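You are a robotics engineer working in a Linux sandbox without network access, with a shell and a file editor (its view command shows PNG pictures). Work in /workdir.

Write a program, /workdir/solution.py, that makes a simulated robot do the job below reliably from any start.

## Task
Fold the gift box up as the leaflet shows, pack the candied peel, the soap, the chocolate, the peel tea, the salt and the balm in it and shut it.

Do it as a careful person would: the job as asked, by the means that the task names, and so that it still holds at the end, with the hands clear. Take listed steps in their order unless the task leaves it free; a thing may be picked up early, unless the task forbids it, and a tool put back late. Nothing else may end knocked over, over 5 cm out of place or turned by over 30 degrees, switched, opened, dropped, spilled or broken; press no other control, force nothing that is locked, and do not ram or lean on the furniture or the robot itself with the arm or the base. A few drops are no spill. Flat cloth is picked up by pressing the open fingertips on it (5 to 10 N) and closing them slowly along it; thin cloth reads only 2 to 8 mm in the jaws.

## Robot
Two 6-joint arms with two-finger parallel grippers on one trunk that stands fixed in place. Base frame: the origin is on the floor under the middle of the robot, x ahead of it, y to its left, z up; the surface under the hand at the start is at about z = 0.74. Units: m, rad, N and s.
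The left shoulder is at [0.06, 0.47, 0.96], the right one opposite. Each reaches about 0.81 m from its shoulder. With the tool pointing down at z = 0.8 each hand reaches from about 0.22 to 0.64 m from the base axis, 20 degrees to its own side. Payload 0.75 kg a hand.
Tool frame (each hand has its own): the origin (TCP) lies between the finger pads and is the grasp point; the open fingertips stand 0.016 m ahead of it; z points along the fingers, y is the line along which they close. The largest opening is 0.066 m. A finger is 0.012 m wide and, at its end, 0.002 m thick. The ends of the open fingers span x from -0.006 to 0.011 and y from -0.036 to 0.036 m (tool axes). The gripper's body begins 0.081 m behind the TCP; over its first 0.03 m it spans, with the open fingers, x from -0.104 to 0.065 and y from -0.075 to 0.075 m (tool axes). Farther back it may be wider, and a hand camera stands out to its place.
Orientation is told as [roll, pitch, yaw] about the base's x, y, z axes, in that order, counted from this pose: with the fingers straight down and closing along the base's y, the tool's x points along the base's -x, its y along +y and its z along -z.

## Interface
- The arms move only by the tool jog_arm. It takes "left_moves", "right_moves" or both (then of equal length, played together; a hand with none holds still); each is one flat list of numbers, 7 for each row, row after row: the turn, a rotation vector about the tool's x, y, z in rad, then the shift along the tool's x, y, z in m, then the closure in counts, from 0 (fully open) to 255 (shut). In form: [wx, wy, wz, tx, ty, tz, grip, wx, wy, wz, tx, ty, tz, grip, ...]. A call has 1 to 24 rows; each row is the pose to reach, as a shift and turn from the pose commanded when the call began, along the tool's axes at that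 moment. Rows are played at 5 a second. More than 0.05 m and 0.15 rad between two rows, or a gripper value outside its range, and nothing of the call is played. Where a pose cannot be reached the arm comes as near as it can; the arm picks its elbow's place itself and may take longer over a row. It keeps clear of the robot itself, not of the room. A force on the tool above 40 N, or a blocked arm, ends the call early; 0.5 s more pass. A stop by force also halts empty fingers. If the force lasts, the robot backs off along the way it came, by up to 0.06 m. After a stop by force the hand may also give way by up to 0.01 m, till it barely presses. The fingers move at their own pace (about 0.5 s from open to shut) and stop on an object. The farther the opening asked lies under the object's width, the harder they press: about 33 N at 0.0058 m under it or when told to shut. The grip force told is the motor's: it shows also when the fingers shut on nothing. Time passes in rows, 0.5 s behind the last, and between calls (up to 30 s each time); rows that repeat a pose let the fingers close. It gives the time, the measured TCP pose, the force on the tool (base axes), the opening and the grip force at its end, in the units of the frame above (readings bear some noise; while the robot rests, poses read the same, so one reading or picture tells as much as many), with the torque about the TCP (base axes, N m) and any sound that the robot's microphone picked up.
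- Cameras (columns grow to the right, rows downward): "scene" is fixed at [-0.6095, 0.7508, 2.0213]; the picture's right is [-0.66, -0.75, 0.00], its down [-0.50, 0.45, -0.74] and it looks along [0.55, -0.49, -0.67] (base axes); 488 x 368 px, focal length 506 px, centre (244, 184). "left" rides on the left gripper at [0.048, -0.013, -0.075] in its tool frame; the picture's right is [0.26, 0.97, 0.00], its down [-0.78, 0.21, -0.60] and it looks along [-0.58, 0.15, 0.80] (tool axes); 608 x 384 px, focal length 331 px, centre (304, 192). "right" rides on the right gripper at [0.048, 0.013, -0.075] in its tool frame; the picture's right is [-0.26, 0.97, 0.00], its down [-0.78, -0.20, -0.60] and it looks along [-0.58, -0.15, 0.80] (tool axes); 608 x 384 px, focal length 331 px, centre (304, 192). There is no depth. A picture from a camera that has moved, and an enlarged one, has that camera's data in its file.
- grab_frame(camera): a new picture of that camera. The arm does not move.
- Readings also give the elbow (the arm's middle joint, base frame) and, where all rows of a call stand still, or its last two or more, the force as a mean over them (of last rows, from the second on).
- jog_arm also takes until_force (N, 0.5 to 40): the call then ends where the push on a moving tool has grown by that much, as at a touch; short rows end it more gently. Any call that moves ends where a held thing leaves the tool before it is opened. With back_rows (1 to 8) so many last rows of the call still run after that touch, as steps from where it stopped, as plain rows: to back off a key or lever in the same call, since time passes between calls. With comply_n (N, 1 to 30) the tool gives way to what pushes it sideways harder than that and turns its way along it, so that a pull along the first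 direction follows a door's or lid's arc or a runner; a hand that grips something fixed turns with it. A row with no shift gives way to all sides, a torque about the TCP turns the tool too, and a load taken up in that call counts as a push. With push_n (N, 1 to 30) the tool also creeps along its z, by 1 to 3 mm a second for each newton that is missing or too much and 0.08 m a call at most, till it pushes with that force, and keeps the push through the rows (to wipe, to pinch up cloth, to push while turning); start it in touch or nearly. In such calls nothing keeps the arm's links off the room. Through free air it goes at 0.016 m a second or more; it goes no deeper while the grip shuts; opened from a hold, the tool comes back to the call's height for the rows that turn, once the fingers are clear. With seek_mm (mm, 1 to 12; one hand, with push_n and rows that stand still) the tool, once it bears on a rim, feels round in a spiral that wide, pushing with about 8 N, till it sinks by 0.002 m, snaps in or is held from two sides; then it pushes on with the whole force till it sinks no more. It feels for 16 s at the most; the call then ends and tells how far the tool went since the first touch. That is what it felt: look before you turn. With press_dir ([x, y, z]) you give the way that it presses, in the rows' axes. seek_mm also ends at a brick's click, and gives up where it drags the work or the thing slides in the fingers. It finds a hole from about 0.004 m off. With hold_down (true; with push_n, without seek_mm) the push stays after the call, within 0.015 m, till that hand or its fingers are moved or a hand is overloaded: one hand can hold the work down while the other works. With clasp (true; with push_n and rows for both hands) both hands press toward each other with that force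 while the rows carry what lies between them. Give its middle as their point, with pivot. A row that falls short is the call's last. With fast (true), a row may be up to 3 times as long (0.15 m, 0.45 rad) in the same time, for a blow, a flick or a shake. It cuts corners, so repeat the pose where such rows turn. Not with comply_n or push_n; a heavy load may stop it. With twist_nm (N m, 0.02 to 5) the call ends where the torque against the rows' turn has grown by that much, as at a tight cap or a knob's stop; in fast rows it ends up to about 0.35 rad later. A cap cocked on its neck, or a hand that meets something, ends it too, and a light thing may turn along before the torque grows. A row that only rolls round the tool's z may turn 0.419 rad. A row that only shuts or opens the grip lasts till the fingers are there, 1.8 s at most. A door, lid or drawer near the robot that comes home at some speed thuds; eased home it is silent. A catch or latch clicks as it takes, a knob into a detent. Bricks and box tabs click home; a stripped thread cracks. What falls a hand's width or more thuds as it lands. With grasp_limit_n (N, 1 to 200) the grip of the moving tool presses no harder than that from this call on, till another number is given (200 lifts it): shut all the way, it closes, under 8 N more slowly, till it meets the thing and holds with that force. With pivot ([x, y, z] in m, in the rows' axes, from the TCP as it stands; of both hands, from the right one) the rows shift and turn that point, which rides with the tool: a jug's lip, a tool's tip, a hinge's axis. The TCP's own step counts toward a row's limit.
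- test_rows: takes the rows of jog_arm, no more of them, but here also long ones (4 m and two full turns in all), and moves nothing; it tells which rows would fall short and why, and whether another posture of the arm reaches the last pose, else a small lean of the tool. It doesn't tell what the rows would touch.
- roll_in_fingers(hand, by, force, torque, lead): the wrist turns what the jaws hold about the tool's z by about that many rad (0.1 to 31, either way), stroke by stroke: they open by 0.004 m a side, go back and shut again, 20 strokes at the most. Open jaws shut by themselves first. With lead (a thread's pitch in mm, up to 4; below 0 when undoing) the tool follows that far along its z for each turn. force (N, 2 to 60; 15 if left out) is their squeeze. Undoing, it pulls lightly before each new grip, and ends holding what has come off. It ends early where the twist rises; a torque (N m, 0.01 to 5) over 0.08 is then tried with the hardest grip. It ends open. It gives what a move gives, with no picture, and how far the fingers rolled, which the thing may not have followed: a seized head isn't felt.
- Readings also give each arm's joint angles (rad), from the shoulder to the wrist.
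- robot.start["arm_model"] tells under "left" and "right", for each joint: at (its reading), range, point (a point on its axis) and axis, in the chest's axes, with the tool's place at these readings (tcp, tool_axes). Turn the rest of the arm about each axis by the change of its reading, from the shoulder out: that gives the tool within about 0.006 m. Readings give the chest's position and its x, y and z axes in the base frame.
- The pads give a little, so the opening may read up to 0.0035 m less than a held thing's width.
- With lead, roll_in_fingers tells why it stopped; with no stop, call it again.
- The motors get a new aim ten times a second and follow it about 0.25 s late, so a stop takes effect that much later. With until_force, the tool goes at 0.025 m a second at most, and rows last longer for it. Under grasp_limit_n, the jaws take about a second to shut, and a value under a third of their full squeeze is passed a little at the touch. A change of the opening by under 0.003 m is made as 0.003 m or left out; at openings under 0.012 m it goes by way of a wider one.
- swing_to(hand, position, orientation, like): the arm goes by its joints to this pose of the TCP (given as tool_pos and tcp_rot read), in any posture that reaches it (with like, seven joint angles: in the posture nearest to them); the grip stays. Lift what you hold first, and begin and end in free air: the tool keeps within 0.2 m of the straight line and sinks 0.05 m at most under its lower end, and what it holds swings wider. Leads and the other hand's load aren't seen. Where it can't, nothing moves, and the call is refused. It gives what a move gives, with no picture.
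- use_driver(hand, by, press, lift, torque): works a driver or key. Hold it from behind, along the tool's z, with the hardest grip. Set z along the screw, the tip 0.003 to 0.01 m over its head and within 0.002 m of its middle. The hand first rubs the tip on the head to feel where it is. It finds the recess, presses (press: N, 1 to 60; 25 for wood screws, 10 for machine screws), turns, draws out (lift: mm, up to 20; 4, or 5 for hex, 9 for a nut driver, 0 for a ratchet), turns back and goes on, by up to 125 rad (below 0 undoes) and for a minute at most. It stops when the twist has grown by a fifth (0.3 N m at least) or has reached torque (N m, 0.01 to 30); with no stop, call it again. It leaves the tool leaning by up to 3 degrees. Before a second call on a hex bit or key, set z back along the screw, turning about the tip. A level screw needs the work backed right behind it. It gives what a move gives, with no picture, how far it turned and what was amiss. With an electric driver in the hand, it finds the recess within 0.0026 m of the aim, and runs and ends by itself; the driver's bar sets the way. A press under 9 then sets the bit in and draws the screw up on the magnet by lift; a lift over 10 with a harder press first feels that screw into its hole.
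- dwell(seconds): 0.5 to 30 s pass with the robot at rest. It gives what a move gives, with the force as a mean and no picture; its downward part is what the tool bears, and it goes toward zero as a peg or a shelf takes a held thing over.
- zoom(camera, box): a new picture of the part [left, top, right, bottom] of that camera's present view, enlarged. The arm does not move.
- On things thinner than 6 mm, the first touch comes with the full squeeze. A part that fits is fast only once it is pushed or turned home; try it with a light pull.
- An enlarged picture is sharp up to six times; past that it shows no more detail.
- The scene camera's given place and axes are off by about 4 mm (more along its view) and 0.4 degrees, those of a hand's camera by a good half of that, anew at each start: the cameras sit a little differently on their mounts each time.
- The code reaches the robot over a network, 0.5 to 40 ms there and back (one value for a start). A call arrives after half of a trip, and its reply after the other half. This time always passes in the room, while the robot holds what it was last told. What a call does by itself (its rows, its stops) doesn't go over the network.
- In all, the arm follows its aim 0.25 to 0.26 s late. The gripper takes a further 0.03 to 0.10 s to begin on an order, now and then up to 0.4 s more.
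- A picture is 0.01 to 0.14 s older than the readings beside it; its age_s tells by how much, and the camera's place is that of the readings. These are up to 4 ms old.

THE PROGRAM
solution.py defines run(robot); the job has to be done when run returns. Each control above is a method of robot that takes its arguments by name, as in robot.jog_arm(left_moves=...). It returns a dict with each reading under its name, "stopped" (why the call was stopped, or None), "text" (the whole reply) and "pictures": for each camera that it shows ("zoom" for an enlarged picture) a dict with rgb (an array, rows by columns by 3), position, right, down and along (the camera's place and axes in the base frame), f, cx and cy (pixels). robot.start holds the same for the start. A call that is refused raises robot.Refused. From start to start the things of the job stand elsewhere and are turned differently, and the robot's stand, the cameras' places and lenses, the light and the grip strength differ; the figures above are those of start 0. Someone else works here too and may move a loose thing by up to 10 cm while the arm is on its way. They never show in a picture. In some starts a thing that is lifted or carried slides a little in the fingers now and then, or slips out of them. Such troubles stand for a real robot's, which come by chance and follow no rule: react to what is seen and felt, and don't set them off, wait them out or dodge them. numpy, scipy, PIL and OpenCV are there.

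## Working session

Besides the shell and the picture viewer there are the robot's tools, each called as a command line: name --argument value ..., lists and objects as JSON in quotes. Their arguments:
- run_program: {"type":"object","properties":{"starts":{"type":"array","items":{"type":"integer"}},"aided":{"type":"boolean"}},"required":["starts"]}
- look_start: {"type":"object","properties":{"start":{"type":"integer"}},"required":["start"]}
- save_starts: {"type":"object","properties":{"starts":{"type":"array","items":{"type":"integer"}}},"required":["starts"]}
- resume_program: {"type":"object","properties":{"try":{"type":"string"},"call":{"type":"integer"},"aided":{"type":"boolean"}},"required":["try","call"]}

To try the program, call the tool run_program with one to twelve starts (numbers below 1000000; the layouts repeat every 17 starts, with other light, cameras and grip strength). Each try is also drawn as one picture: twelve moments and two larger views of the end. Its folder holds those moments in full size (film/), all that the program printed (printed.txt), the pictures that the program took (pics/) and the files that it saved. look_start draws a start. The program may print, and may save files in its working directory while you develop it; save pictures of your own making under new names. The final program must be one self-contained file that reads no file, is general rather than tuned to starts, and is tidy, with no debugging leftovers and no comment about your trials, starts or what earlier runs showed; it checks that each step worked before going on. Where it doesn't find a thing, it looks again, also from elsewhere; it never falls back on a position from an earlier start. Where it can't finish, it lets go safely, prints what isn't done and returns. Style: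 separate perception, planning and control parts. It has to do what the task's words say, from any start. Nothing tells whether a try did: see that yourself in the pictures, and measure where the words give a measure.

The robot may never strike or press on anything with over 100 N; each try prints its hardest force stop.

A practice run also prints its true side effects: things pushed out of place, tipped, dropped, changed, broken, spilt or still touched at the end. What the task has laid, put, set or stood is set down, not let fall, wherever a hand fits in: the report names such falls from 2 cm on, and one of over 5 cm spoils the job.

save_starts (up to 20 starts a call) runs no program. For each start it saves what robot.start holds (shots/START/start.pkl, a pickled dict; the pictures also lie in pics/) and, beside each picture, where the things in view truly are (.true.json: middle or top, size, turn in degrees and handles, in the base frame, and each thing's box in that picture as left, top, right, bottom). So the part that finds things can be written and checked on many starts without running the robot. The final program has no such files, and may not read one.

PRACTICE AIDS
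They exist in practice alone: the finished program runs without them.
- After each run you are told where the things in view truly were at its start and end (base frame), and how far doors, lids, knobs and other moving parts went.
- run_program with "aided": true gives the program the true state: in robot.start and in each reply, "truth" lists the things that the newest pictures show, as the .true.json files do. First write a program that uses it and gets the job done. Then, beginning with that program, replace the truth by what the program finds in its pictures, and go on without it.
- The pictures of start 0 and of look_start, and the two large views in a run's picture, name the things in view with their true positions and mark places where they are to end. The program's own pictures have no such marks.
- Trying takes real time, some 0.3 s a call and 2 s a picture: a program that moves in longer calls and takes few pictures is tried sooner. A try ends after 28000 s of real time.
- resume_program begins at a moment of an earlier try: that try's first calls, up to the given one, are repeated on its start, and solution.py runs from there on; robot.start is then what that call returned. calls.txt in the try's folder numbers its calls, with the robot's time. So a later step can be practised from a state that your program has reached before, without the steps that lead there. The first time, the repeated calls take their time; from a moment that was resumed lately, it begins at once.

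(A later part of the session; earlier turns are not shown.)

```bash
cd /workdir; grep -n "def square_sides" -A60 src/e_job.py; cat dev/rp.py; ls runs/119_start7016; cat runs/119_start7016/printed.txt | tail -20
```

```text
71:    def square_sides(self):
72-        self.bring_to(EAR_PLACE)
73-        for name in ("left side", "right side"):
74-            ears = [ear for ear in NAMES if PANELS[ear][0] == name]
75-            for _ in tries(3, f"the {name} would not stand upright"):
76-                self.bring_to(EAR_PLACE, 0.03, 12)
77-                with self.attempt():
78-                    self.hold_blank(0, -0.11)
79-                    self.square_side(name)
80-                    self.box = self.box.folded(in_radians({name: 87} | dict.fromkeys(ears, -12)))
81-                self.survey("left", 0, 0, [name, *ears])
82-                self.note(name)
83-                if self.box.fold(name) > 83:
84-                    break
85-
86-    def hold_blank(self, x, y):
87-        """The right hand presses there on the part of the blank that still lies flat, unless it does so already."""
88-        right = self.arms["right"]
89-        if not right.push.any() or apart(right.tool[:3, 3], self.box.point(x, y)) > 0.04:
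90-            self.park("left")
91-            self.press("right", x, y, 15, 38)
92-
93-    def fold_ear(self, name, end=155):
94-        """Grips an ear, turns it well past square, holds it there and brings it back to where it rests."""
95-        wall, (x, y), _, _ = PANELS[name]
96-        across, along = np.sign(x), np.sign(y)
97-
98-        def states(*degrees):
99-            return [self.box.folded({wall: rad(89.5), name: rad(a)}) for a in np.linspace(*degrees, 8)]
100-
101-        there, back = states(max(self.box.fold(name), -22), end), states(end, rest_after(end) - 4)
102-        grip = self.take("left", name, (across * 0.131, along * 0.119, 0), (-across, 0), there, 20)
103-        self.move("left", [grip.on(box) for box in there], 0.05)
104-        self.make_good("left", grip.on(there[-1]))
105-        self.body.wait(6.0)
106-        self.note("  turned")
107-        self.check_grip("left", name)
108-        self.box = self.box.folded({name: back[-1].angles[name]})
109-        self.move("left", [grip.on(box) for box in back], 0.05)
110-        self.let_go("left")
111-
112-    def fold_ears(self):
113-        for name, hold in (("left back ear", -0.06), ("right back ear", -0.06), ("right front ear", -0.06),
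114-                           ("left front ear", 0.07)):
115-            for _ in tries(4, f"the {name} would not fold"):
116-                self.bring_to(EAR_PLACE, 0.03, 12)
117-                with self.attempt():
118-                    self.hold_blank(hold, -0.175)
119-                    self.fold_ear(name)
120-                self.survey("left", 0, 0, [name])
121-                self.note(name)
122-                if self.box.fold(name) > 76:
123-                    break
124-        self.park("right")
125-
126-    # ---- the front wall ----
127-
128-    def front(self, wall, top, inner):
129-        return self.box.folded(in_radians(dict(zip(FRONT, (wall, top, inner)))))
130-
131-    def raise_front_wall(self):
"""offline replay helpers for runs of the built file"""
from dv import *
import glob
def pics(run): return sorted(glob.glob(f'/workdir/runs/{run}/pics/*.png'),key=lambda f:int(os.path.basename(f).split('_')[0]))
def setup(run):
    st=pickle.load(open('/workdir/shots/0/start.pkl','rb')); arms={h:Arm(h,st) for h in HANDS}
    fs=[x for x in pics(run) if not os.path.basename(x).startswith('000')]
    views=[]
    for h in HANDS:
        a=arms[h]; vs=[View(load_pic(x),h,a.told_mount,OPEN,a.errors) for x in fs[:14] if h in os.path.basename(x)]
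        a.cast=colour_cast(vs); [v.balance(a.cast) for v in vs]; views+=vs
    err,box=calibrate_on_blank(views)
    def view(f):
        h='left' if 'left' in os.path.basename(f) else 'right'
        return View(load_pic(f),h,arms[h].told_mount,OPEN,err[h],arms[h].cast)
    return view,fs[14:],err,box
_ST=None
def cached(run):
    global _ST
    _ST=_ST or pickle.load(open('/workdir/shots/0/start.pkl','rb')); c=pickle.load(open(f'/workdir/dev/cache/{run}.pkl','rb'))
    arms={h:Arm(h,_ST) for h in HANDS}; err={h:ArmErrors(h,c['e'][h]) for h in HANDS}
    def view(f,gain=1.0):
        h='left' if 'left' in os.path.basename(f) else 'right'; p=load_pic(f)
        if gain!=1: p['rgb']=np.uint8(np.clip(p['rgb']*gain,0,255))
        return View(p,h,arms[h].told_mount,OPEN,err[h],c['cast'][h])
    return view,[x for x in pics(run) if not os.path.basename(x).startswith('000')][14:],c
def all_cached(): return sorted(os.path.basename(f)[:-4] for f in glob.glob('/workdir/dev/cache/*.pkl'))
calls.txt
film
film.png
pics
printed.txt
solution.py
Stopped because the box could not be put in place. Not done: squaring the sides, folding the ears in, folding and locking the front wall, creasing the lid's wings and flap, raising the back wall, packing the gifts, shutting the lid.
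```

```bash
cd /workdir; sed -n 1,255p src/d_planning.py
```

```text
# ======================================================================
# Planning: the moves that the job is made of
# ======================================================================

CLEAR, SIDE_ROOM = 0.12, 0.585
LOOKOUTS = {
    "left": [(-0.15, 0.3, 2.1, 0.85, 1.5, -0.1), (0.35, 0.2, 2.0, 0.15, 0.35, -1.65), (0.2, -0.1, 2.6, 1.3, 0.5, -2.1),
             (0.45, 0.65, 1.3, 0.0, 1.35, -2.15), (1.4, 0.55, 1.5, -1.25, 1.0, -2.35),
             (1.55, 0.1, 2.3, -1.65, 1.05, -1.85), (1.2, 0.6, 1.15, -0.1, 1.7, 0.65)],
    "right": [(0.6, 0.2, 2.1, -0.25, 0.4, -0.5), (1.4, 0.45, 1.6, -1.1, 0.75, -2.6), (0.6, 0.9, 0.85, 0.4, 1.6, -1.05),
              (0.1, 0.45, 2.0, 0.95, 1.3, -1.3), (1.4, 0.5, 1.4, -0.55, 1.6, 0.8), (0.3, 0.75, 1.4, 1.1, 1.15, 2.55),
              (0.15, -0.3, 2.6, 1.6, 0.8, 1.5)]}
PARKED = {hand: hand_pose(vec(0.33, -0.36 * MIRROR[hand], 0.97), -UP, vec(0, 1, 0)) for hand in HANDS}


# Where along its crease a flat panel is taken, how deep it is, how far it is to stay folded, how far it may be bent,
# how the hand sways along the crease, how hard it pins the card, and where the camera then looks.
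Flat = namedtuple("Flat", "at depth enough most sway force look")
FLATS = {"left side": Flat(0.04, 0.0547, 70, 139, 0, 15, (-0.1, 0.0)),
         "right side": Flat(0.06, 0.0547, 70, 139, -0.15, 17, (0.1, 0.0)),
         "inner wall": Flat(0, 0.0524, 52, 112, 0, 21, (0, -0.13)),
         "left lid wing": Flat(0.016, 0.047, 82, 170, 0, 14, (-0.1, 0.17)),
         "right lid wing": Flat(0.016, 0.047, 82, 170, 0.2, 17, (0.1, 0.17)),
         "lid flap": Flat(0, 0.0462, 45, 95, 0, 16, (0, 0.32))}


def outward(hand, point):
    """The level direction from that hand's shoulder to a point."""
    return unit((point - SHOULDER[hand]) * [1, 1, 0])


def past_leaflet(points):
    """How far the points reach into the room ahead that is left to the leaflet."""
    points = points[points[:, 1] < 0.23]
    return np.max(points[:, 0] - 0.595 - 0.3 * (points[:, 2] - TABLE), initial=-1.0)


def within_room(T, ahead=0.015):
    """Whether a hand in that pose keeps off a wall beside the table and no more than `ahead` in the leaflet's room."""
    corners = apply(T, np.vstack(hand_hulls(OPEN)))
    return abs(corners[:, 1]).max() < SIDE_ROOM and past_leaflet(corners) < ahead


def tries(count, trouble):
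    """Counts the attempts at a step, and fails when they are used up."""
    yield from range(count)
    raise Failed(trouble)


class Moves:
    """What the hands can do with the box, and what is known of it."""

    def __init__(self, body):
        self.body, self.arms = body, body.arms
        self.box = Box(FOLDING_PLACE)
        self.firm = ()

    def note(self, text):
        pass

    # ---- getting about ----

    def move(self, hand, steps, speed=0.15):
        if not self.body.move(speed=speed, **{hand: steps}):
            raise Failed(f"the {hand} hand met something")

    def rise(self, hand, height=CLEAR):
        """Lets go of any push and takes the hand straight up."""
        arm = self.arms[hand]
        here = arm.tool if arm.push.any() else arm.goal
        if here[2, 3] < TABLE + height - 0.005:
            self.move(hand, [Step(here, push=0), shifted(here, UP * (TABLE + height - here[2, 3]))])

    def go_over(self, hand, T, width, height=CLEAR):
        """Takes the hand up and across, till it stands over the pose T with that opening."""
        arm = self.arms[hand]
        self.rise(hand, height)
        for _ in range(3):
            if arm.adrift:
                self.body.swing(hand, arm.aim)
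            if self.body.travel(hand, arm.joints(shifted(T, UP * max(TABLE + height - T[2, 3], 0))), width):
                if width is not None and abs(arm.width - width) > 0.002:
                    self.body.wait(2.0)
                return
            self.body.move(**{hand: [shifted(arm.goal, 0.04 * UP)]})
        raise Failed(f"the {hand} hand met something on its way")

    def park(self, hand):
        for _ in tries(3, f"the {hand} hand could not be drawn clear"):
            with self.attempt():
                return self.go_over(hand, PARKED[hand], None)

    def make_good(self, hand, T, local=TIP, ways=(1, 1, 1), within=0.0012):
        """Moves on by what a point of the hand still lacks of its place in the pose T."""
        arm = self.arms[hand]
        for _ in range(4):
            lack = (apply(T, local) - apply(arm.tool, local)) * ways
            if np.linalg.norm(lack) < within:
                break
            self.move(hand, [shifted(arm.goal, 0.8 * lack * min(1, 0.01 / np.linalg.norm(lack)))], 0.03)

    def stand_off(self):
        """Both hands let go of what they hold or touch, and draw back."""
        for hand, arm in sorted(self.arms.items(), key=lambda item: -item[1].push[2]):
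            if arm.tool[2, 3] < TABLE + CLEAR + 0.03:
                self.body.relax(hand, min(arm.width + 0.015, OPEN) if arm.width > 0.0015 else 0.0)
                with suppress(Failed):
                    self.move(hand, [shifted(arm.goal, 0.01 * UP - 0.03 * arm.goal[:3, 2])], 0.06)
                with suppress(Failed):
                    self.rise(hand)

    @contextmanager
    def attempt(self):
        """Frees the hands where what is tried within goes wrong, so that it can be looked at and tried again."""
        try:
            yield
        except Failed as why:
            self.note(f"MISSED {why}")
            self.stand_off()

    # ---- looking ----

    def look_round(self, hand):
        """Views of the table in very different postures of that arm; they also tell its camera's colour cast."""
        arm, views = self.arms[hand], []
        for joints in LOOKOUTS[hand]:
            self.body.travel(hand, vec(*joints), OPEN)
            views.append(self.body.look(hand))
        self.park(hand)
        arm.cast = colour_cast(views)
        for view in views:
            view.balance(arm.cast)
        return views

    def get_bearings(self):
        """Finds the flat blank, and by it how both arms truly stand."""
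        for hand in HANDS:
            self.body.swing(hand, self.arms[hand].joints(PARKED[hand]))
        for _ in tries(4, "the flat box was not found"):
            found = calibrate_on_blank([view for hand in HANDS for view in self.look_round(hand)])
            if found:
                errors, self.box = found
                for hand in HANDS:
                    self.arms[hand].errors = errors[hand]
                return

    def view_of(self, hand, point, distance, way=None, slope=66):
        """Looks at a point, as nearly along the level direction `way` and from that slope as the arm allows."""
        arm = self.arms[hand]
        ways = [unit(outward(hand, point) - vec(0, swerve * MIRROR[hand], 0)) for swerve in (0, 0.5, 1)]
        ways = ways if way is None else [unit(way), *ways]
        stances = list(product(ways, [*range(slope, 20, -4), *range(slope, 100, 4)]))

        def tool(way, slope):
            right, along = np.cross(UP, way), leaning(way, 100 - slope)
            place = point - distance * leaning(way, 90 - slope)
            return pose(np.column_stack([right, np.cross(along, right), along]), place) @ inverse(arm.told_mount)

        for _ in tries(3, f"the {hand} hand could not get a view of its work"):
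            with self.attempt():
                self.go_over(hand, arm.easiest(filter(within_room, (tool(*stance) for stance in stances))), OPEN)
                return self.body.look(hand)

    def survey(self, hand, x, y, names=(), distance=0.28, guesses=(), **how):
        """Looks at that part of the box, if need be from farther off, and brings what is known of it up to date."""
        for k in tries(3, "the box was lost from sight"):
            view = self.view_of(hand, self.box.point(x + 0.02 * k, y), distance + 0.04 * k, **how)
            box, agreement = likeliest_box(view, guesses or [self.box], names, self.firm)
            self.note_fit(view, box, agreement)
            if agreement.share > (0.75, 0.65, 0.5)[k]:
                self.box = box
                return view

    # ---- holding and shifting the box ----

    def press(self, hand, x, y, force, lean):
        """Presses the shut fingers on a panel that lies flat, and learns by the touch how high they truly are."""
        arm = self.arms[hand]
        T = finger_pose(self.box.point(x, y, CARD / 2), leaning(vec(0, MIRROR[hand], 0), lean), vec(0, 1, 0))
        self.go_over(hand, T, 0)
        self.move(hand, [shifted(T, 0.012 * UP)])
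        self.move(hand, [T, Step(push=-force / 2 * UP), Step(push=-force * UP)], 0.03)
        lift = arm.lift + TABLE + CARD - arm.lowest()
        if abs(lift) > 0.0045:
            raise Failed(f"the {hand} fingers did not come down on the card")
        arm.lift = lift

    def slide(self, place):
        """The left hand presses on the box's floor and slides the box to that place, where it goes on holding it."""
        arm = self.arms["left"]
        self.press("left", 0, 0.04, 15, 35)
        shift = vec(*(place[:2] - self.box.place[:2]), 0)
        end = apply(arm.tool, TIP) + shift
        self.move("left", [shifted(arm.goal, shift)], 0.06)
        self.box = self.box.moved(shift)
        for _ in range(5):
            lack = (end - apply(arm.tool, TIP)) * [1, 1, 0]
            if np.linalg.norm(lack) < 0.002:
                break
            self.move("left", [shifted(arm.goal, lack)], 0.04)
        self.move("left", [arm.tool], 0.04)

    def take(self, hand, name, point, along, states, force=15, depth=0.035, width=0.03):
        """Grips a standing panel so that the hand can follow it through those states of the box."""
        arm = self.arms[hand]
        grips = [Grip(name, point, along, side) for side in (1, -1)]
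        grips = [grip for grip in grips if all(arm.at_ease(grip.on(box)) for box in states)]
        if not grips:
            raise Failed(f"the {hand} hand cannot reach the {name}")
        grip = min(grips, key=lambda grip: max(abs(arm.joints(grip.on(box))[5]) for box in states))
        T = pose(grip.on(states[0])[:3, :3], grip.on(self.box)[:3, 3])
        above = shifted(T, -depth * T[:3, 2])
        self.go_over(hand, above, width)
        self.move(hand, [above])
        self.make_good(hand, above, within=0.002)
        self.body.limit_grip(hand, force)
        self.move(hand, [shifted(arm.goal, depth * T[:3, 2])], 0.06)
        self.make_good(hand, T)
        self.move(hand, [Step(width=0)] * 6)
        self.note("  gripped")
        self.check_grip(hand, name)
        return grip

    def check_grip(self, hand, name):
        if not 0.0008 < self.arms[hand].width < 0.008:
            raise Failed(f"the {name} is not in the fingers")

    def let_go(self, hand, width=0.026, depth=0.04):
        arm = self.arms[hand]
        self.move(hand, [Step(arm.tool, push=0)] + [Step(width=width)] * 2, 0.05)
        self.move(hand, [shifted(arm.goal, -depth * arm.goal[:3, 2])], 0.08)

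    def carry(self, place):
        """The left hand takes the box to that place by its near side."""
        arm, start = self.arms["left"], self.box.place
        way = [Box(start + t * (place - start), self.box.angles) for t in np.linspace(0, 1, 5)]
        self.take("left", "left side", (-0.129, 0.04, 0), (1, 0), way)
        held = inverse(self.box.frame) @ arm.tool
        self.move("left", [shifted(box.frame @ held, 0.004 * UP) for box in way] + [way[-1].frame @ held], 0.07)
        self.box = way[-1]
        self.make_good("left", self.box.frame @ held, within=0.002)
        self.let_go("left")

    def bring_to(self, place, within=0.012, askew=4):
        """Sees to it that the box is at that place and, once it has a side to be taken by, square to the robot."""
        for _ in tries(5, "the box could not be put in place"):
            flat = self.box.fold("left side") < 60
            if apart(self.box.place, place) < within and (flat or abs(self.box.place[2] - place[2]) < rad(askew)):
                return
            self.park("right")
            with self.attempt():
                (self.slide if flat else self.carry)(place)
            self.survey("left", 0, 0.04)
```

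```bash
cd /workdir; sed -n 1,70p src/e_job.py; sed -n 275,400p runs/119_start7016/calls.txt | cut -c1-220
```

```text
# ======================================================================
# Planning: the job, step by step
# ======================================================================

EAR_PLACE = vec(0.368, 0.21, 0.0)
FRONT_PLACE = vec(0.36, 0.025, 0.0)
LID_PLACE = vec(0.415, 0.03, 0.0)
PACKING_PLACE = vec(0.36, -0.02, 0.0)
FRONT = ("front wall", "wall top", "inner wall")
FRONT_STATES = [(0, 0, 60), (20, 0, 55), (36, 5, 52), (52, 32, 72), (90, 85, 95)]
RISING_STATES = [(0, 0), (6, 14), (44, 10)]
SHUTTING_STATES = [(44, 12, 58), (48, 32, 58), (51, 51, 60), (88, 78, 87), (88, 93, 87)]
TRAY = {"left side": 89, "right side": 89, "left front ear": 90, "right front ear": 90}
ROLL_COURSE = [(0, 55), (8, 80), (13, 105), (25, 120), (60, 120)]
RIDGE_Y, RIDGE_Z = -0.0765, 0.0595
FORMER_X = 0.068
BACKSTOP_Y = HALF_Y + CARD / 2 + 0.0015
SLOTS = {False: [(0.056, -0.024), (-0.056, -0.024), (0.0, 0.034)],
         True: [(0.057, 0.032), (-0.057, 0.032), (0.0, -0.023)]}
GIFT_SPOTS = sorted((vec(x, y, TABLE) for x in np.arange(0.28, 0.73, 0.04) for y in np.arange(-0.54, -0.05, 0.04)),
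                    key=lambda spot: apart(spot, (0.4, -0.26)))
GRASP_HEIGHT, GRASP_FORCE, HOVER = 0.007, 4, 0.022


def in_radians(degrees):
    return {name: rad(angle) for name, angle in degrees.items()}


def free_slot(gift, taken):
    """The first slot for a gift of that shape that is clear of the places taken, or else the least crowded."""
    return max(SLOTS[gift.round], key=lambda slot: min([0.04] + [apart(slot, place) for place in taken]))


def lies_at(slot, places):
    return any(apart(slot, place) < 0.015 for place in places)


class Job(Moves):
    """The leaflet's steps, each tried until it is seen to be done."""

    # ---- the sides and their ears ----

    def fold_sides(self):
        shift = vec(0.335, 0.145 - 0.09 * self.box.place[2], 0) - self.box.point(-HALF_X, 0.04)
        allowed = max(past_leaflet(self.box.corners()), 0)
        shift[0] -= max(past_leaflet(self.box.moved(shift).corners()) - allowed, 0)
        for name, place in (("left side", self.box.moved(shift).place), ("right side", FOLDING_PLACE)):
            self.bring_to(place)
            self.fold_flat_panel(name, place)

    def square_side(self, name, end=146.5):
        """Presses a side down into the box, farther than a stroke takes it, so that it stays upright."""
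        arm, crease = self.arms["left"], Crease(self.box, name, 0.03)

        def on_side(degrees):
            along = leaning(-crease.out, np.interp(degrees, (78, 135), (14, 5)))
            return hand_pose(crease.point(degrees, 0.045, CARD / 2 + 0.002), along, self.box.way(1, 0))

        start, force = shifted(on_side(min(crease.fold, 76)), 0.012 * crease.out), 10
        self.go_over("left", start, 0)
        self.move("left", [start])
        self.note(f"  beside {self.box.local(apply(arm.tool, TIP)) * 1000}")
        self.move("left", [on_side(a) for a in np.linspace(78, end, 8)], 0.04)
        for _ in range(12):
            self.move("left", [Step(push=-force * UP)] * 3)
            force = np.clip(force + 0.7 * (end - crease.angle_of(apply(arm.tool, TIP))), 0, 34)
            self.note(f"  side {crease.angle_of(apply(arm.tool, TIP)):.1f} next {force:.0f} {self.box.local(apply(arm.tool, TIP)) * 1000}")
        self.move("left", [Step(arm.tool, push=0)] + [on_side(a) for a in np.linspace(140, 80, 6)] + [start], 0.05)

275 439.7 s jog_arm
276 445.1 s jog_arm
277 447.0 s jog_arm
278 453.6 s dwell
279 454.5 s jog_arm
280 459.3 s jog_arm
281 460.6 s jog_arm
282 462.0 s jog_arm
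283 463.0 s dwell
284 463.1 s grab_frame
285 464.0 s jog_arm
286 465.1 s jog_arm
287 466.1 s jog_arm
288 467.7 s jog_arm
289 468.4 s jog_arm
290 469.6 s jog_arm
291 471.1 s jog_arm
292 477.0 s jog_arm
293 479.3 s jog_arm
294 480.1 s jog_arm
295 482.5 s jog_arm
296 489.1 s dwell
297 491.0 s jog_arm
298 495.6 s jog_arm
299 497.0 s jog_arm
300 498.3 s jog_arm
301 499.4 s dwell
302 499.4 s grab_frame
303 500.3 s swing_to
304 501.1 s jog_arm
305 502.8 s jog_arm
306 503.8 s jog_arm
307 504.6 s jog_arm
308 505.3 s jog_arm
309 506.5 s jog_arm
310 507.2 s jog_arm
311 508.8 s jog_arm
312 510.1 s jog_arm
313 511.3 s jog_arm
314 512.0 s swing_to
315 513.8 s jog_arm
316 514.9 s dwell
317 514.9 s grab_frame
318 515.7 s jog_arm
319 517.6 s jog_arm
320 518.5 s jog_arm
321 519.3 s jog_arm
322 520.0 s jog_arm
323 521.2 s jog_arm
324 521.9 s jog_arm
325 523.5 s jog_arm
326 524.9 s jog_arm
327 526.0 s jog_arm
328 526.8 s swing_to
329 528.5 s jog_arm
330 529.6 s dwell
331 529.6 s grab_frame
332 530.4 s jog_arm
333 532.3 s jog_arm
334 533.3 s jog_arm
335 534.0 s jog_arm
336 534.8 s jog_arm
337 535.5 s jog_arm
338 536.7 s jog_arm
339 538.2 s jog_arm
340 539.6 s jog_arm
341 540.8 s jog_arm
342 541.5 s swing_to
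343 543.3 s jog_arm
344 544.3 s dwell
345 544.4 s grab_frame
346 545.2 s jog_arm
347 547.0 s jog_arm
348 549.5 s dwell
349 550.5 s jog_arm
350 551.2 s jog_arm
351 552.0 s jog_arm
352 553.1 s jog_arm
353 553.9 s jog_arm
354 555.4 s jog_arm
355 556.8 s jog_arm
356 558.0 s jog_arm
357 558.7 s swing_to
358 560.5 s jog_arm
359 561.5 s dwell
360 561.6 s grab_frame
361 562.4 s jog_arm
362 564.1 s jog_arm
363 565.1 s jog_arm
364 565.9 s jog_arm
365 566.6 s jog_arm
366 567.4 s jog_arm
367 568.1 s jog_arm
368 568.9 s jog_arm
369 570.0 s jog_arm
370 570.8 s jog_arm
371 572.3 s jog_arm
372 573.7 s jog_arm
373 574.9 s jog_arm
374 575.6 s swing_to
375 577.4 s jog_arm
376 578.4 s dwell
377 578.5 s grab_frame
```

```bash
cd /workdir; cat dev/use.sh; cat dev/dv.py; cat dev/lg.sh; ls runs/119_start7016/pics | sort -V | tail -12; sed -n 320,366p src/d_planning.py
```

```text
#!/bin/bash
# use.sh "<args of stages after robot>"
cat > /workdir/solution.py <<F
import sys; sys.path.insert(0,'/workdir/dev')
from dv import *
def run(robot):
    stages(robot,$1)
F
from load import *
import pickle,os,json
from PIL import Image
class Rec:
    """counts calls, keeps last truth"""
    keep=False
    def __init__(s,robot): s._r=robot; s.n=0; s.start=robot.start; s.Refused=robot.Refused; s.truth=robot.start.get('truth'); s.log=[]
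    def __getattr__(s,k):
        f=getattr(s._r,k)
        def g(**kw):
            s.n+=1; r=f(**kw)
            if r.get('truth'):
                new={t['name']:t for t in r['truth']}
                if s.keep and s.truth: new={**{t['name']:t for t in s.truth},**new}
                s.truth=list(new.values())
            if r.get('stopped'): log('  STOP',s.n,r['stopped'][:90],show='left the tool' not in r['stopped'])
            for key in r:
                if k in ('jog_arm','swing_to') and not re.match(r'(clock|left_|right_|chest|heard|stopped|stops so|truth|text|pictures|\w+ joints allow)',key): log('  TEXT',s.n,key[:40],str(r[key])[:150],show=True)
            if r.get('heard'): log('  SOUND',s.n,r['heard'],show=True)
            return r
        return g
SHORT={'right side':'RS','left side':'LS','right back ear':'RBE','left back ear':'LBE','right front ear':'RFE','left front ear':'LFE','front wall':'FW','wall top':'WT','inner wall':'IW','back wall':'BW','lid':'LID','right lid wing':'RW','left lid wing':'LW','lid flap':'FLAP'}
LONG={v:k for k,v in SHORT.items()}
def tr(robot,allp=False):
    if not robot.truth: return ''
    d={t['name']:t for t in robot.truth}; b=d.get('gift box')
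    o=f"box {b['centre']} y{b['yaw']:.0f} t{b['tilt']} " if b else ''
    return o+' '.join(f"{SHORT[n]}={d['gift box '+n]['now']:g}" for n in SHORT if 'gift box '+n in d and (allp or abs(d['gift box '+n]['now'])>0.6))
def ckpt(name,robot,state):
    import copy
    B=state['B']; r=B.robot; B.robot=None; rep=B.reply; B.reply={k:v for k,v in rep.items() if k!='pictures'}
    pickle.dump((robot.n,state),open(name+'.pkl','wb')); B.robot=r; print('CKPT',name,robot.n)
def resume(path,robot):
    n,state=pickle.load(open('/workdir/runs/'+path+'.pkl','rb')); robot.n=n; state['B'].robot=robot
    for a in state['B'].arms.values(): a.__dict__.setdefault('adrift',False); a.__dict__.setdefault('cast',0.0); a.__dict__.setdefault('wanted',a.ordered)
    return state
def snap(robot,P,half=0.1):
    c=pickle.load(open('/workdir/dev/scene_cam.pkl','rb')) if 'pictures' not in robot.start or 'scene' not in robot.start['pictures'] else robot.start['pictures']['scene']
    q=np.asarray(P)-c['position']; d=q@c['along']; u=c['cx']+c['f']*q@c['right']/d; v=c['cy']+c['f']*q@c['down']/d; w=c['f']*half/d
    robot.zoom(camera='scene',box=[int(max(u-w,0)),int(max(v-.75*w,0)),int(min(u+w,488)),int(min(v+.75*w,368))])
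def setcam(i):
    c=pickle.load(open(f'/workdir/shots/{i}/start.pkl','rb'))['pictures']['scene']; pickle.dump(c,open('/workdir/dev/scene_cam.pkl','wb'))

def overlay(view,box,name=None):
    im=view.rgb.copy(); im[view.hidden>0]=im[view.hidden>0]//2+np.uint8([0,0,60])
    for n,F in box.frames().items():
        Q=in_front(apply(inverse(view.camera)@F,OUTLINES[n]))
        if len(Q)>2: cv2.polylines(im,[np.round(np.clip(view.pixels(Q),-3e4,3e4)*16).astype(np.int32)],True,(0,255,0),1,cv2.LINE_AA,4)
    if name: Image.fromarray(im).save(name+'.png')
    return im
def bs(box): return f"({box.place[0]*1000:.1f},{box.place[1]*1000:.1f},{np.degrees(box.place[2]):.1f}) "+' '.join(f"{SHORT[n]}={np.degrees(a):.0f}" for n,a in box.angles.items() if abs(a)>0.02)
LOG=[]
def log(*a,show=False):
    t=' '.join(map(str,a)); open('log.txt','a').write(t+'\n')
    if t.startswith('FAILED'): print(t)
class DevJob(Job):
    verbose=False; watch=None; both=False; show=False
    def note(s,text):
        r=s.body.robot
        if text.startswith(' '):
            A=' '.join(f"{h[0].upper()} w={a.width*1000:.1f} sq={a.squeeze:.0f} F={np.linalg.norm(a.force):.0f} e={(a.tool[:3,3]-a.goal[:3,3])*1000}" for h,a in s.arms.items() if a.tool[2,3]<0.93)
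            t=''
            if s.verbose:
                r.grab_frame(camera=s.watch or 'scene')
                if s.both: r.keep=True; [r.grab_frame(camera=c) for c in ('left','right','scene') if c!=(s.watch or 'scene')]; r.keep=False
                t=tr(r)
            log(f"[{r.n}] {text}: {A} | {t}",show=s.show); return
        log(f"[{r.n}] {text}: {bs(s.box)} sh={getattr(s,'sh',0):.2f} | {tr(r)}",show=s.show or 'MISS' in text)
    def note_fit(s,v,box,ag):
        r=s.body.robot; s.sh=ag.share; overlay(v,box,f'ov{r.n:04d}')
        if s.sh<0.75: log(f'[{r.n}] POOR FIT {s.sh:.2f} {bs(box)}',show=True)
    def note_gift(s,gift,seen):
        r=s.body.robot; T={t['name']:t for t in r.truth or []}; t=T.get(gift.name)
        log(f"[{r.n}] glance {gift.name} far={gift.foot[:2]*1000} near={seen.foot[:2]*1000 if seen else None} true={t and t['centre']}")
_look=Body.look
def _saving_look(s,hand):
    v=_look(s,hand); r=s.robot
    if isinstance(r,Rec) and r.n>50: pickle.dump(dict(view=v.__dict__|dict(warmth=None,tint=None,hidden=v.hidden>0),truth=r.truth),open(f'view{r.n:04d}.pkl','wb'))
    return v
Body.look=_saving_look
def load_view(path):
    d=pickle.load(open(path,'rb')); v=View.__new__(View); v.__dict__.update(d['view']); v.hidden=v.hidden.astype(np.float32)
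    v.balance(getattr(v,'cast',0.0))
    return v,d['truth']
def save(name,J):
    B=J.body; r=B.robot; B.robot=None; B.reply={k:v for k,v in B.reply.items() if k!='pictures'}
    pickle.dump((r.n,dict(B=B,box=J.box,firm=J.firm)),open(name+'.pkl','wb')); B.robot=r; log('CKPT',name,r.n,tr(r),show=True)
def again(path,robot):
    robot=Rec(robot); S=resume(path,robot); S['B'].__dict__.setdefault('clicks',0); J=DevJob(S['B']); J.box=S['box']; J.firm=S.get('firm',()); return J
STAGES=['get_bearings','fold_sides','square_sides','fold_ears','fold_front','crease_lid','raise_back_wall','pack','shut']
def stages(robot,after=None,last='shut',**opts):
    J=again(after,robot) if after else DevJob(Body(Rec(robot))); J.__dict__.update(opts)
    first=STAGES.index(after.split('/')[1])+1 if after else 0
    try:
        for n in STAGES[first:STAGES.index(last)+1]:
            if 'loud' in opts: J.verbose=n in opts['loud']
            getattr(J,n)(); save(n,J)
    except (Failed,robot.Refused) as why: log('FAILED',J.body.robot.n,why,show=True)
    return J

_play=Body.play
def _watched_play(s,plan):
    ok=_play(s,plan); r=s.robot
    if isinstance(r,Rec):
        for h in plan:
            a=s.arms[h]; d=a.q-a.aim
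            open('track.txt','a').write(f"{r.n} {h[0]} q={np.round(a.aim,2).tolist()} d={np.round(d*1000).astype(int).tolist()} e={np.round((a.tool[:3,3]-a.goal[:3,3])*1000,1).tolist()} F={np.round(a.force).astype(int).tolist()} push={np.round(a.push).astype(int).tolist()} w={a.width*1000:.1f} | \n")
    return ok
Body.play=_watched_play

def load_pic(png):
    d=json.load(open(png[:-4]+'.json')); d={k:(np.array(v) if isinstance(v,list) else v) for k,v in d.items()}; d['rgb']=np.array(Image.open(png).convert('RGB')); return d
def adopt(run,robot,n,box,firm=()):
    """state for resuming a run of the built file"""
    import glob
    robot=Rec(robot); robot.n=n; r=dict(robot.dwell(seconds=0.5)); r['pictures']={h:robot.grab_frame(camera=h)['pictures'][h] for h in HANDS}; robot.start=r
    J=DevJob(Body(robot)); f=f'/workdir/runs/{run}/cal.pkl'
    if os.path.exists(f): cal=pickle.load(open(f,'rb'))
    else:
        fs=sorted(glob.glob(f'/workdir/runs/{run}/pics/*.png'),key=lambda f:int(os.path.basename(f).split('_')[0])); fs=[x for x in fs if not os.path.basename(x).startswith('000')][:14]
        views=[]; cal={}
        for h in HANDS:
            a=J.arms[h]; vs=[View(load_pic(x),h,a.told_mount,OPEN,a.errors) for x in fs if h in os.path.basename(x)]
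            cal[h]=colour_cast(vs); [v.balance(cal[h]) for v in vs]; views+=vs
        cal['e']={h:e.values for h,e in calibrate_on_blank(views)[0].items()}
        with suppress(OSError): pickle.dump(cal,open(f,'wb'))
    for h in HANDS: J.arms[h].cast=cal[h]; J.arms[h].errors=ArmErrors(h,cal['e'][h]); J.arms[h].grip=J.arms[h].width if J.arms[h].width>0.002 else 0.0; J.arms[h].lift=0.0022
    J.box=box; J.firm=firm; return J
def mk(x,y,yaw=0,**a): return Box([x,y,rad(yaw)],{LONG[k]:rad(v) for k,v in a.items()})

_take=Arm.take
def _take_more(s,reply):
    _take(s,reply); s.force=np.array(reply[s.hand+'_ft_force']); s.squeeze=reply[s.hand+'_gripper_force']
Arm.take=_take_more
#!/bin/bash
# lg.sh [run dir pattern] : compact log
d=$(ls -d /workdir/runs/${1:-*} | tail -1); sed -E 's/ +/ /g; s/\[ /[/g; s/ \]/]/g; s/box \[([0-9.]+), ([-0-9.]+), [0-9.]+\]/@\1,\2/' $d/log.txt | { if [ -n "$2" ]; then sed -E "s/ ($2)=[-0-9.]+//g"; else cat; fi; } | cut -c1-230
344_left.json
344_left.png
360_left.json
360_left.png
374_left.json
374_left.png
389_left.json
389_left.png
405_left.json
405_left.png
422_left.json
422_left.png

        roll = next((a for a in range(42, 15, -1)
                     if a + np.degrees(lead(a)) <= most and arm.reaches(rolled(pin, -side, a, 0), 0.05)), 15)
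        self.move(hand, [carried(start)] * 5, 0.02)
        self.note("  touch")
        if flat:
            self.move(hand, [carried(a) for a in np.r_[np.arange(start, 4, 0.5), np.linspace(4, 16, 9)]], 0.035)
            self.body.wait(4.0)
            self.note("  paused")
        rolls = np.linspace(16, roll, 17) if flat else np.r_[np.arange(start, 4), np.linspace(4, roll, 17)]
        self.move(hand, [carried(a) for a in rolls], 0.035)
        fold = roll + np.degrees(lead(roll))
        if lead(roll) > rad(58) and most > 120:
            self.note("  rolled")
            lean = rad(roll) + FLARE
            fold = min(np.degrees(lean + np.arccos(-np.cos(lean) * back / depth)), most)
            gap = (back * np.sin(rad(fold)) + CARD) / np.sin(rad(fold - roll))
            self.body.limit_grip(hand, 16)
            self.move(hand, [Step(rolled(pin, -side, roll, gap), max(gap - 0.006, 0), -(force + 2) * UP)], 0.008)
        self.body.wait(6.0)
        self.note(f"  held {fold:.0f} back {back * 1000:.1f} grip {arm.grip * 1000:.1f}")
        self.move(hand, [Step(rolled(pin, -side, roll, OPEN), OPEN, -10 * UP)], 0.02)
        self.move(hand, [Step(arm.tool, push=0), shifted(rolled(pin, -side, roll, OPEN), 0.005 * UP),
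                         shifted(rolled(pin + 0.004 * crease.out, -side, 15, OPEN), 0.012 * UP)], 0.06)
        self.box = self.box.folded({name: rad(min(rest_after(fold), 90))})

    def check_fold(self, name, before):
        """Looks at a stroked panel from where its edge tells its fold best, and trusts no more than the stroke gave."""
        (x, y), most = FLATS[name].look, self.box.angles[name] + rad(15)
        self.survey("left", x * np.interp(before, (5, 40), (1.5, 0.6)), y, [name], way=self.box.way(0, -1))
        self.box = self.box.folded({name: min(self.box.angles[name], most)})

    def fold_flat_panel(self, name, place):
        """Strokes a panel up until it stays folded far enough: more firmly after a slip, less so after a stop."""
        plan, extra = FLATS[name], 0
        for _ in tries(18, f"the {name} would not fold"):
            before, change = self.box.fold(name), -3
            if before > plan.enough:
                return
            self.bring_to(place, 0.035, 9)
            with self.attempt():
                self.stroke(name, plan.force + extra)
                change = 2
            self.check_fold(name, before)
            self.note(f"{name} force {plan.force + extra}")
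            if change < 0 or self.box.fold(name) < before + 5:
                extra = np.clip(extra + change, -6, 6)
```

```bash
cd /workdir; cat src/c_control.py
```

```text
# ======================================================================
# Control
# ======================================================================

ROW_SHIFT, ROW_TURN, ROW_SPIN, ROWS_A_CALL = 0.045, 0.14, 0.2, 24
SAG_RATE = vec(0, 0.0223, 0.028, 0.11, 0.085, 0)
DRAG = vec(0.0038, 0.0133, 0.009, 0.0028, 0.0026, 0.006)
REVERSAL = 0.003
Q_EASY_LOW = vec(-2.5, -1.5, 0.7, -2.4, 0.3, -2.9)
Q_EASY_HIGH = vec(2.5, 1.12, 2.9, 2.4, 2.05, 2.9)
STIFFNESS = vec(85, 240, 215, 52, 80, 10)


def read_pose(reply, hand):
    R = Rotation.from_euler("xyz", reply[hand + "_tcp_rot"]).as_matrix() @ DOWN_POSE
    return pose(R, reply[hand + "_tool_pos"])


def counts(width):
    return float(np.clip(255 * (1 - width / OPEN), 0, 255))


def sag(hand, q):
    """How far the joints give under the arm's weight."""
    elbow, wrist, tool = chain(hand, q)
    load = joint_loads(hand, q, apply(tool, [0, 0, -0.11]), -UP)
    load[:3] += joint_loads(hand, q, (elbow + wrist) / 2, -0.9 * UP)[:3]
    load[:2] += joint_loads(hand, q, (elbow + SHOULDER[hand]) / 2, -0.8 * UP)[:2]
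    return SAG_RATE * load


def rows_between(hand, A, B):
    """How many rows the way between two poses takes; near its dead centre the wrist turns fast and needs more."""
    step, trail = twist_of(inverse(A) @ B), [joints_for(hand, blend(A, B, t)) for t in np.linspace(0, 1, 5)]
    spin = 4 * abs(wrap(np.diff([q[3] for q in trail if q is not None]))).max(initial=0)
    return int(max(np.linalg.norm(step[:3]) / ROW_TURN, np.linalg.norm(step[3:]) / ROW_SHIFT, spin / ROW_SPIN)) + 1


class Step:
    """A tool pose with an opening and a force to exert; what is left out stays as it was."""

    def __init__(self, tool=None, width=None, push=None):
        self.tool, self.width = tool, width
        self.push = None if push is None else np.zeros(3) + push

    def then(self, step):
        step = step if isinstance(step, Step) else Step(step)
        return Step(*(old if new is None else new for old, new in
                      zip((self.tool, self.width, self.push), (step.tool, step.width, step.push))))

    def toward(self, step, t):
        return Step(blend(self.tool, step.tool, t), (1 - t) * self.width + t * step.width,
                    (1 - t) * self.push + t * step.push)


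class Arm:
    """One arm: its readings, its errors and what it was last told."""

    def __init__(self, hand, reply):
        self.hand = hand
        self.errors = ArmErrors(hand)
        self.lift = self.cast = 0.0
        self.take(reply)
        self.told_mount = inverse(self.read) @ camera_pose(reply["pictures"][hand])
        self.grip = OPEN
        self.halted()
        self.give_up()

    def take(self, reply):
        self.read = read_pose(reply, self.hand)
        self.q = np.delete(reply[self.hand + "_joint angles"], 2)
        self.width = reply[self.hand + "_grip_width"]

    def halted(self):
        """At the start and after a stop the robot just holds the arm where it is."""
        self.ordered = forward(self.hand, self.q - sag(self.hand, self.q))
        self.adrift = True

    def give_up(self):
        """Drops what the arm was last meant to do."""
        self.wanted, self.aim = self.ordered, self.q.copy()
        self.heading, self.push = np.zeros(6), np.zeros(3)

    @property
    def tool(self):
        """Where the tool truly is."""
        return shifted(self.errors.tool(self.q, self.read), self.lift * UP)

    @property
    def goal(self):
        """Where the tool was last meant to be."""
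        return shifted(self.errors.tool(self.aim, forward(self.hand, self.aim)), self.lift * UP)

    def lowest(self, side=0):
        """The height of the lowest point of one finger (side +1 or -1) or of both."""
        return finger_points(self.tool, self.width, side)[:, 2].min()

    def hulls(self):
        """Convex parts that cover the hand and the forearm, in the room."""
        elbow, wrist, _ = chain(self.hand, self.q)
        joint = block([-0.035] * 3, [0.035] * 3)
        return [apply(self.tool, hull) for hull in hand_hulls(self.width)] + [np.vstack([elbow + joint, wrist + joint])]

    def reaches(self, T, spare=0.015):
        q = self.errors.joints(shifted(T, -self.lift * UP))
        return q is not None and np.all(q > Q_LOW + spare) and np.all(q < Q_HIGH - spare)

    def joints(self, T):
        if not self.reaches(T):
            raise Failed(f"the {self.hand} hand cannot reach {np.round(T[:3, 3], 3)}")
        return self.errors.joints(shifted(T, -self.lift * UP))

    def at_ease(self, T):
        """Whether the arm takes that pose with room to spare."""
        q = self.errors.joints(T)
        return q is not None and np.all(q > Q_EASY_LOW) and np.all(q < Q_EASY_HIGH)

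    def easiest(self, poses):
        """The first of the poses that the arm takes with room to spare."""
        for T in poses:
            if self.at_ease(T):
                return T
        raise Failed(f"the {self.hand} hand cannot reach its work")

    def order_for(self, q, push):
        """The pose to order so that, in spite of sag and friction, the joints come to q and exert that push."""
        self.heading = np.clip(self.heading + (q - self.aim) / REVERSAL, -1, 1)
        self.aim, self.push = q, push
        give = joint_loads(self.hand, q, apply(forward(self.hand, q), TIP), push) / STIFFNESS
        self.wanted = forward(self.hand, q - sag(self.hand, q) + DRAG * self.heading + give)
        return self.wanted


class Body:
    """Moves the two arms along true poses."""

    def __init__(self, robot):
        self.robot = robot
        self.arms = {hand: Arm(hand, robot.start) for hand in HANDS}
        self.reply = robot.start
        self.clicks = 0

    def take(self, reply):
        self.reply = reply
        self.clicks += str(reply.get("heard")).count("click")
        for arm in self.arms.values():
            arm.take(reply)

    def swing(self, hand, q):
        """Orders a posture outright, after which it is known exactly what the robot holds."""
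        arm = self.arms[hand]
        arm.heading[:] = 0
        order = arm.order_for(q, np.zeros(3))
        angles = Rotation.from_matrix(order[:3, :3] @ DOWN_POSE).as_euler("xyz")
        with suppress(self.robot.Refused):
            self.take(self.robot.swing_to(hand=hand, position=order[:3, 3].tolist(), orientation=angles.tolist(),
                                          like=np.insert(q, 2, 0).tolist()))
            arm.ordered, arm.adrift = order, False

    def travel(self, hand, end, width):
        """Takes a hand through free air, by a straight way of its joints."""
        arm = self.arms[hand]
        start = arm.aim
        width = arm.grip if width is None else width
        trail = [forward(hand, start + t * (end - start)) for t in np.linspace(0, 1, 9)]
        gaps = np.array([twist_of(inverse(A) @ B) for A, B in zip(trail, trail[1:])])
        n = int(8 * max(np.linalg.norm(gaps[:, :3], axis=1).max() / 0.13,
                        np.linalg.norm(gaps[:, 3:], axis=1).max() / 0.04)) + 1
        step = Step(None, width, 0)
        return self.play({hand: [(start + (k + 1) / n * (end - start), step) for k in range(n)]})

    def relax(self, hand, width):
        """Ends any push and sets the opening, with the arm about where it is but off the ends of its joints."""
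        q = np.clip(self.arms[hand].q, Q_LOW + 0.03, Q_HIGH - 0.03)
        self.play({hand: [(q, Step(None, width, 0))] * 4})

    def limit_grip(self, hand, force):
        arm = self.arms[hand]
        self.take(self.robot.jog_arm(**{hand + "_moves": [0.0] * 6 + [counts(arm.grip)]}, grasp_limit_n=force))

    def wait(self, seconds):
        self.take(self.robot.dwell(seconds=seconds))

    def move(self, speed=0.15, **paths):
        """Takes each hand through its list of steps; two lists are played together."""
        tracks = {}
        for hand, path in paths.items():
            arm = self.arms[hand]
            tracks[hand] = [Step(arm.goal, arm.grip, arm.push)]
            for step in path:
                tracks[hand].append(tracks[hand][-1].then(step))
        legs = max(map(len, tracks.values()))
        for track in tracks.values():
            track += [track[-1]] * (legs - len(track))
        shift = min(speed / 5, 0.03)
        plan = {hand: [] for hand in tracks}
        for k in range(1, legs):
            gaps = [twist_of(inverse(track[k - 1].tool) @ track[k].tool) for track in tracks.values()]
            n = int(max(max(np.linalg.norm(gap[3:]) / shift, np.linalg.norm(gap[:3]) / min(0.11, shift * 12))
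                        for gap in gaps)) + 1
            for hand, track in tracks.items():
                steps = [track[k - 1].toward(track[k], (i + 1) / n) for i in range(n)]
                plan[hand] += [(self.arms[hand].joints(step.tool), step) for step in steps]
        return self.play(plan)

    def play(self, plan):
        """Plays the rows, and goes on where a held thing only left the fingers; tells whether all were played."""
        orders = {hand: [(self.arms[hand].order_for(q, step.push), step.width) for q, step in rows]
                  for hand, rows in plan.items()}
        played = True
        while any(orders.values()):
            orders, call = self._within_limits(orders), {}
            for hand, rows in orders.items():
                arm, rows = self.arms[hand], rows[:ROWS_A_CALL]
                back = inverse(arm.ordered)
                call[hand + "_moves"] = [float(v) for T, width in rows for v in (*twist_of(back @ T), counts(width))]
                arm.ordered, arm.grip = rows[-1]
            self.take(self.robot.jog_arm(**call))
            if not self.reply["stopped"]:
                if any("out of reach" in key for key in self.reply):
                    for hand in orders:
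                        self.arms[hand].halted()
                        self.arms[hand].give_up()
                    return False
                orders = {hand: rows[ROWS_A_CALL:] for hand, rows in orders.items()}
                continue
            for arm in self.arms.values():
                arm.halted()
            slip = re.search(r"row (\d+).*left the tool", self.reply["stopped"])
            if slip:
                orders = {hand: rows[max(int(slip[1]) - 1, 1):] or rows[-1:] for hand, rows in orders.items()}
            else:
                for hand in orders:
                    self.arms[hand].give_up()
                orders, played = {}, False
            count = max([1, *map(len, orders.values())])
            orders = {hand: orders.get(hand, [(arm.wanted, arm.grip)] * count) for hand, arm in self.arms.items()}
        return played

    def _within_limits(self, orders):
        """Adds rows where the step between two is longer than the robot takes."""
        last = {hand: self.arms[hand].ordered for hand in orders}
        out = {hand: [] for hand in orders}
        for row in zip(*orders.values()):
            n = max(rows_between(hand, last[hand], T) for hand, (T, _) in zip(orders, row))
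            for hand, (T, width) in zip(orders, row):
                out[hand] += [(blend(last[hand], T, (k + 1) / n), width) for k in range(n)]
                last[hand] = T
        return out

    def look(self, hand):
        """A picture from that hand's camera, once the arm has come to rest."""
        arm = self.arms[hand]
        self.take(self.robot.dwell(seconds=0.5))
        picture = self.robot.grab_frame(camera=hand)["pictures"][hand]
        view = View(picture, hand, arm.told_mount, arm.width, arm.errors, arm.cast)
        for hull in self.arms[OTHER[hand]].hulls():
            view.hide(apply(inverse(view.camera), hull), 6)
        return view
```

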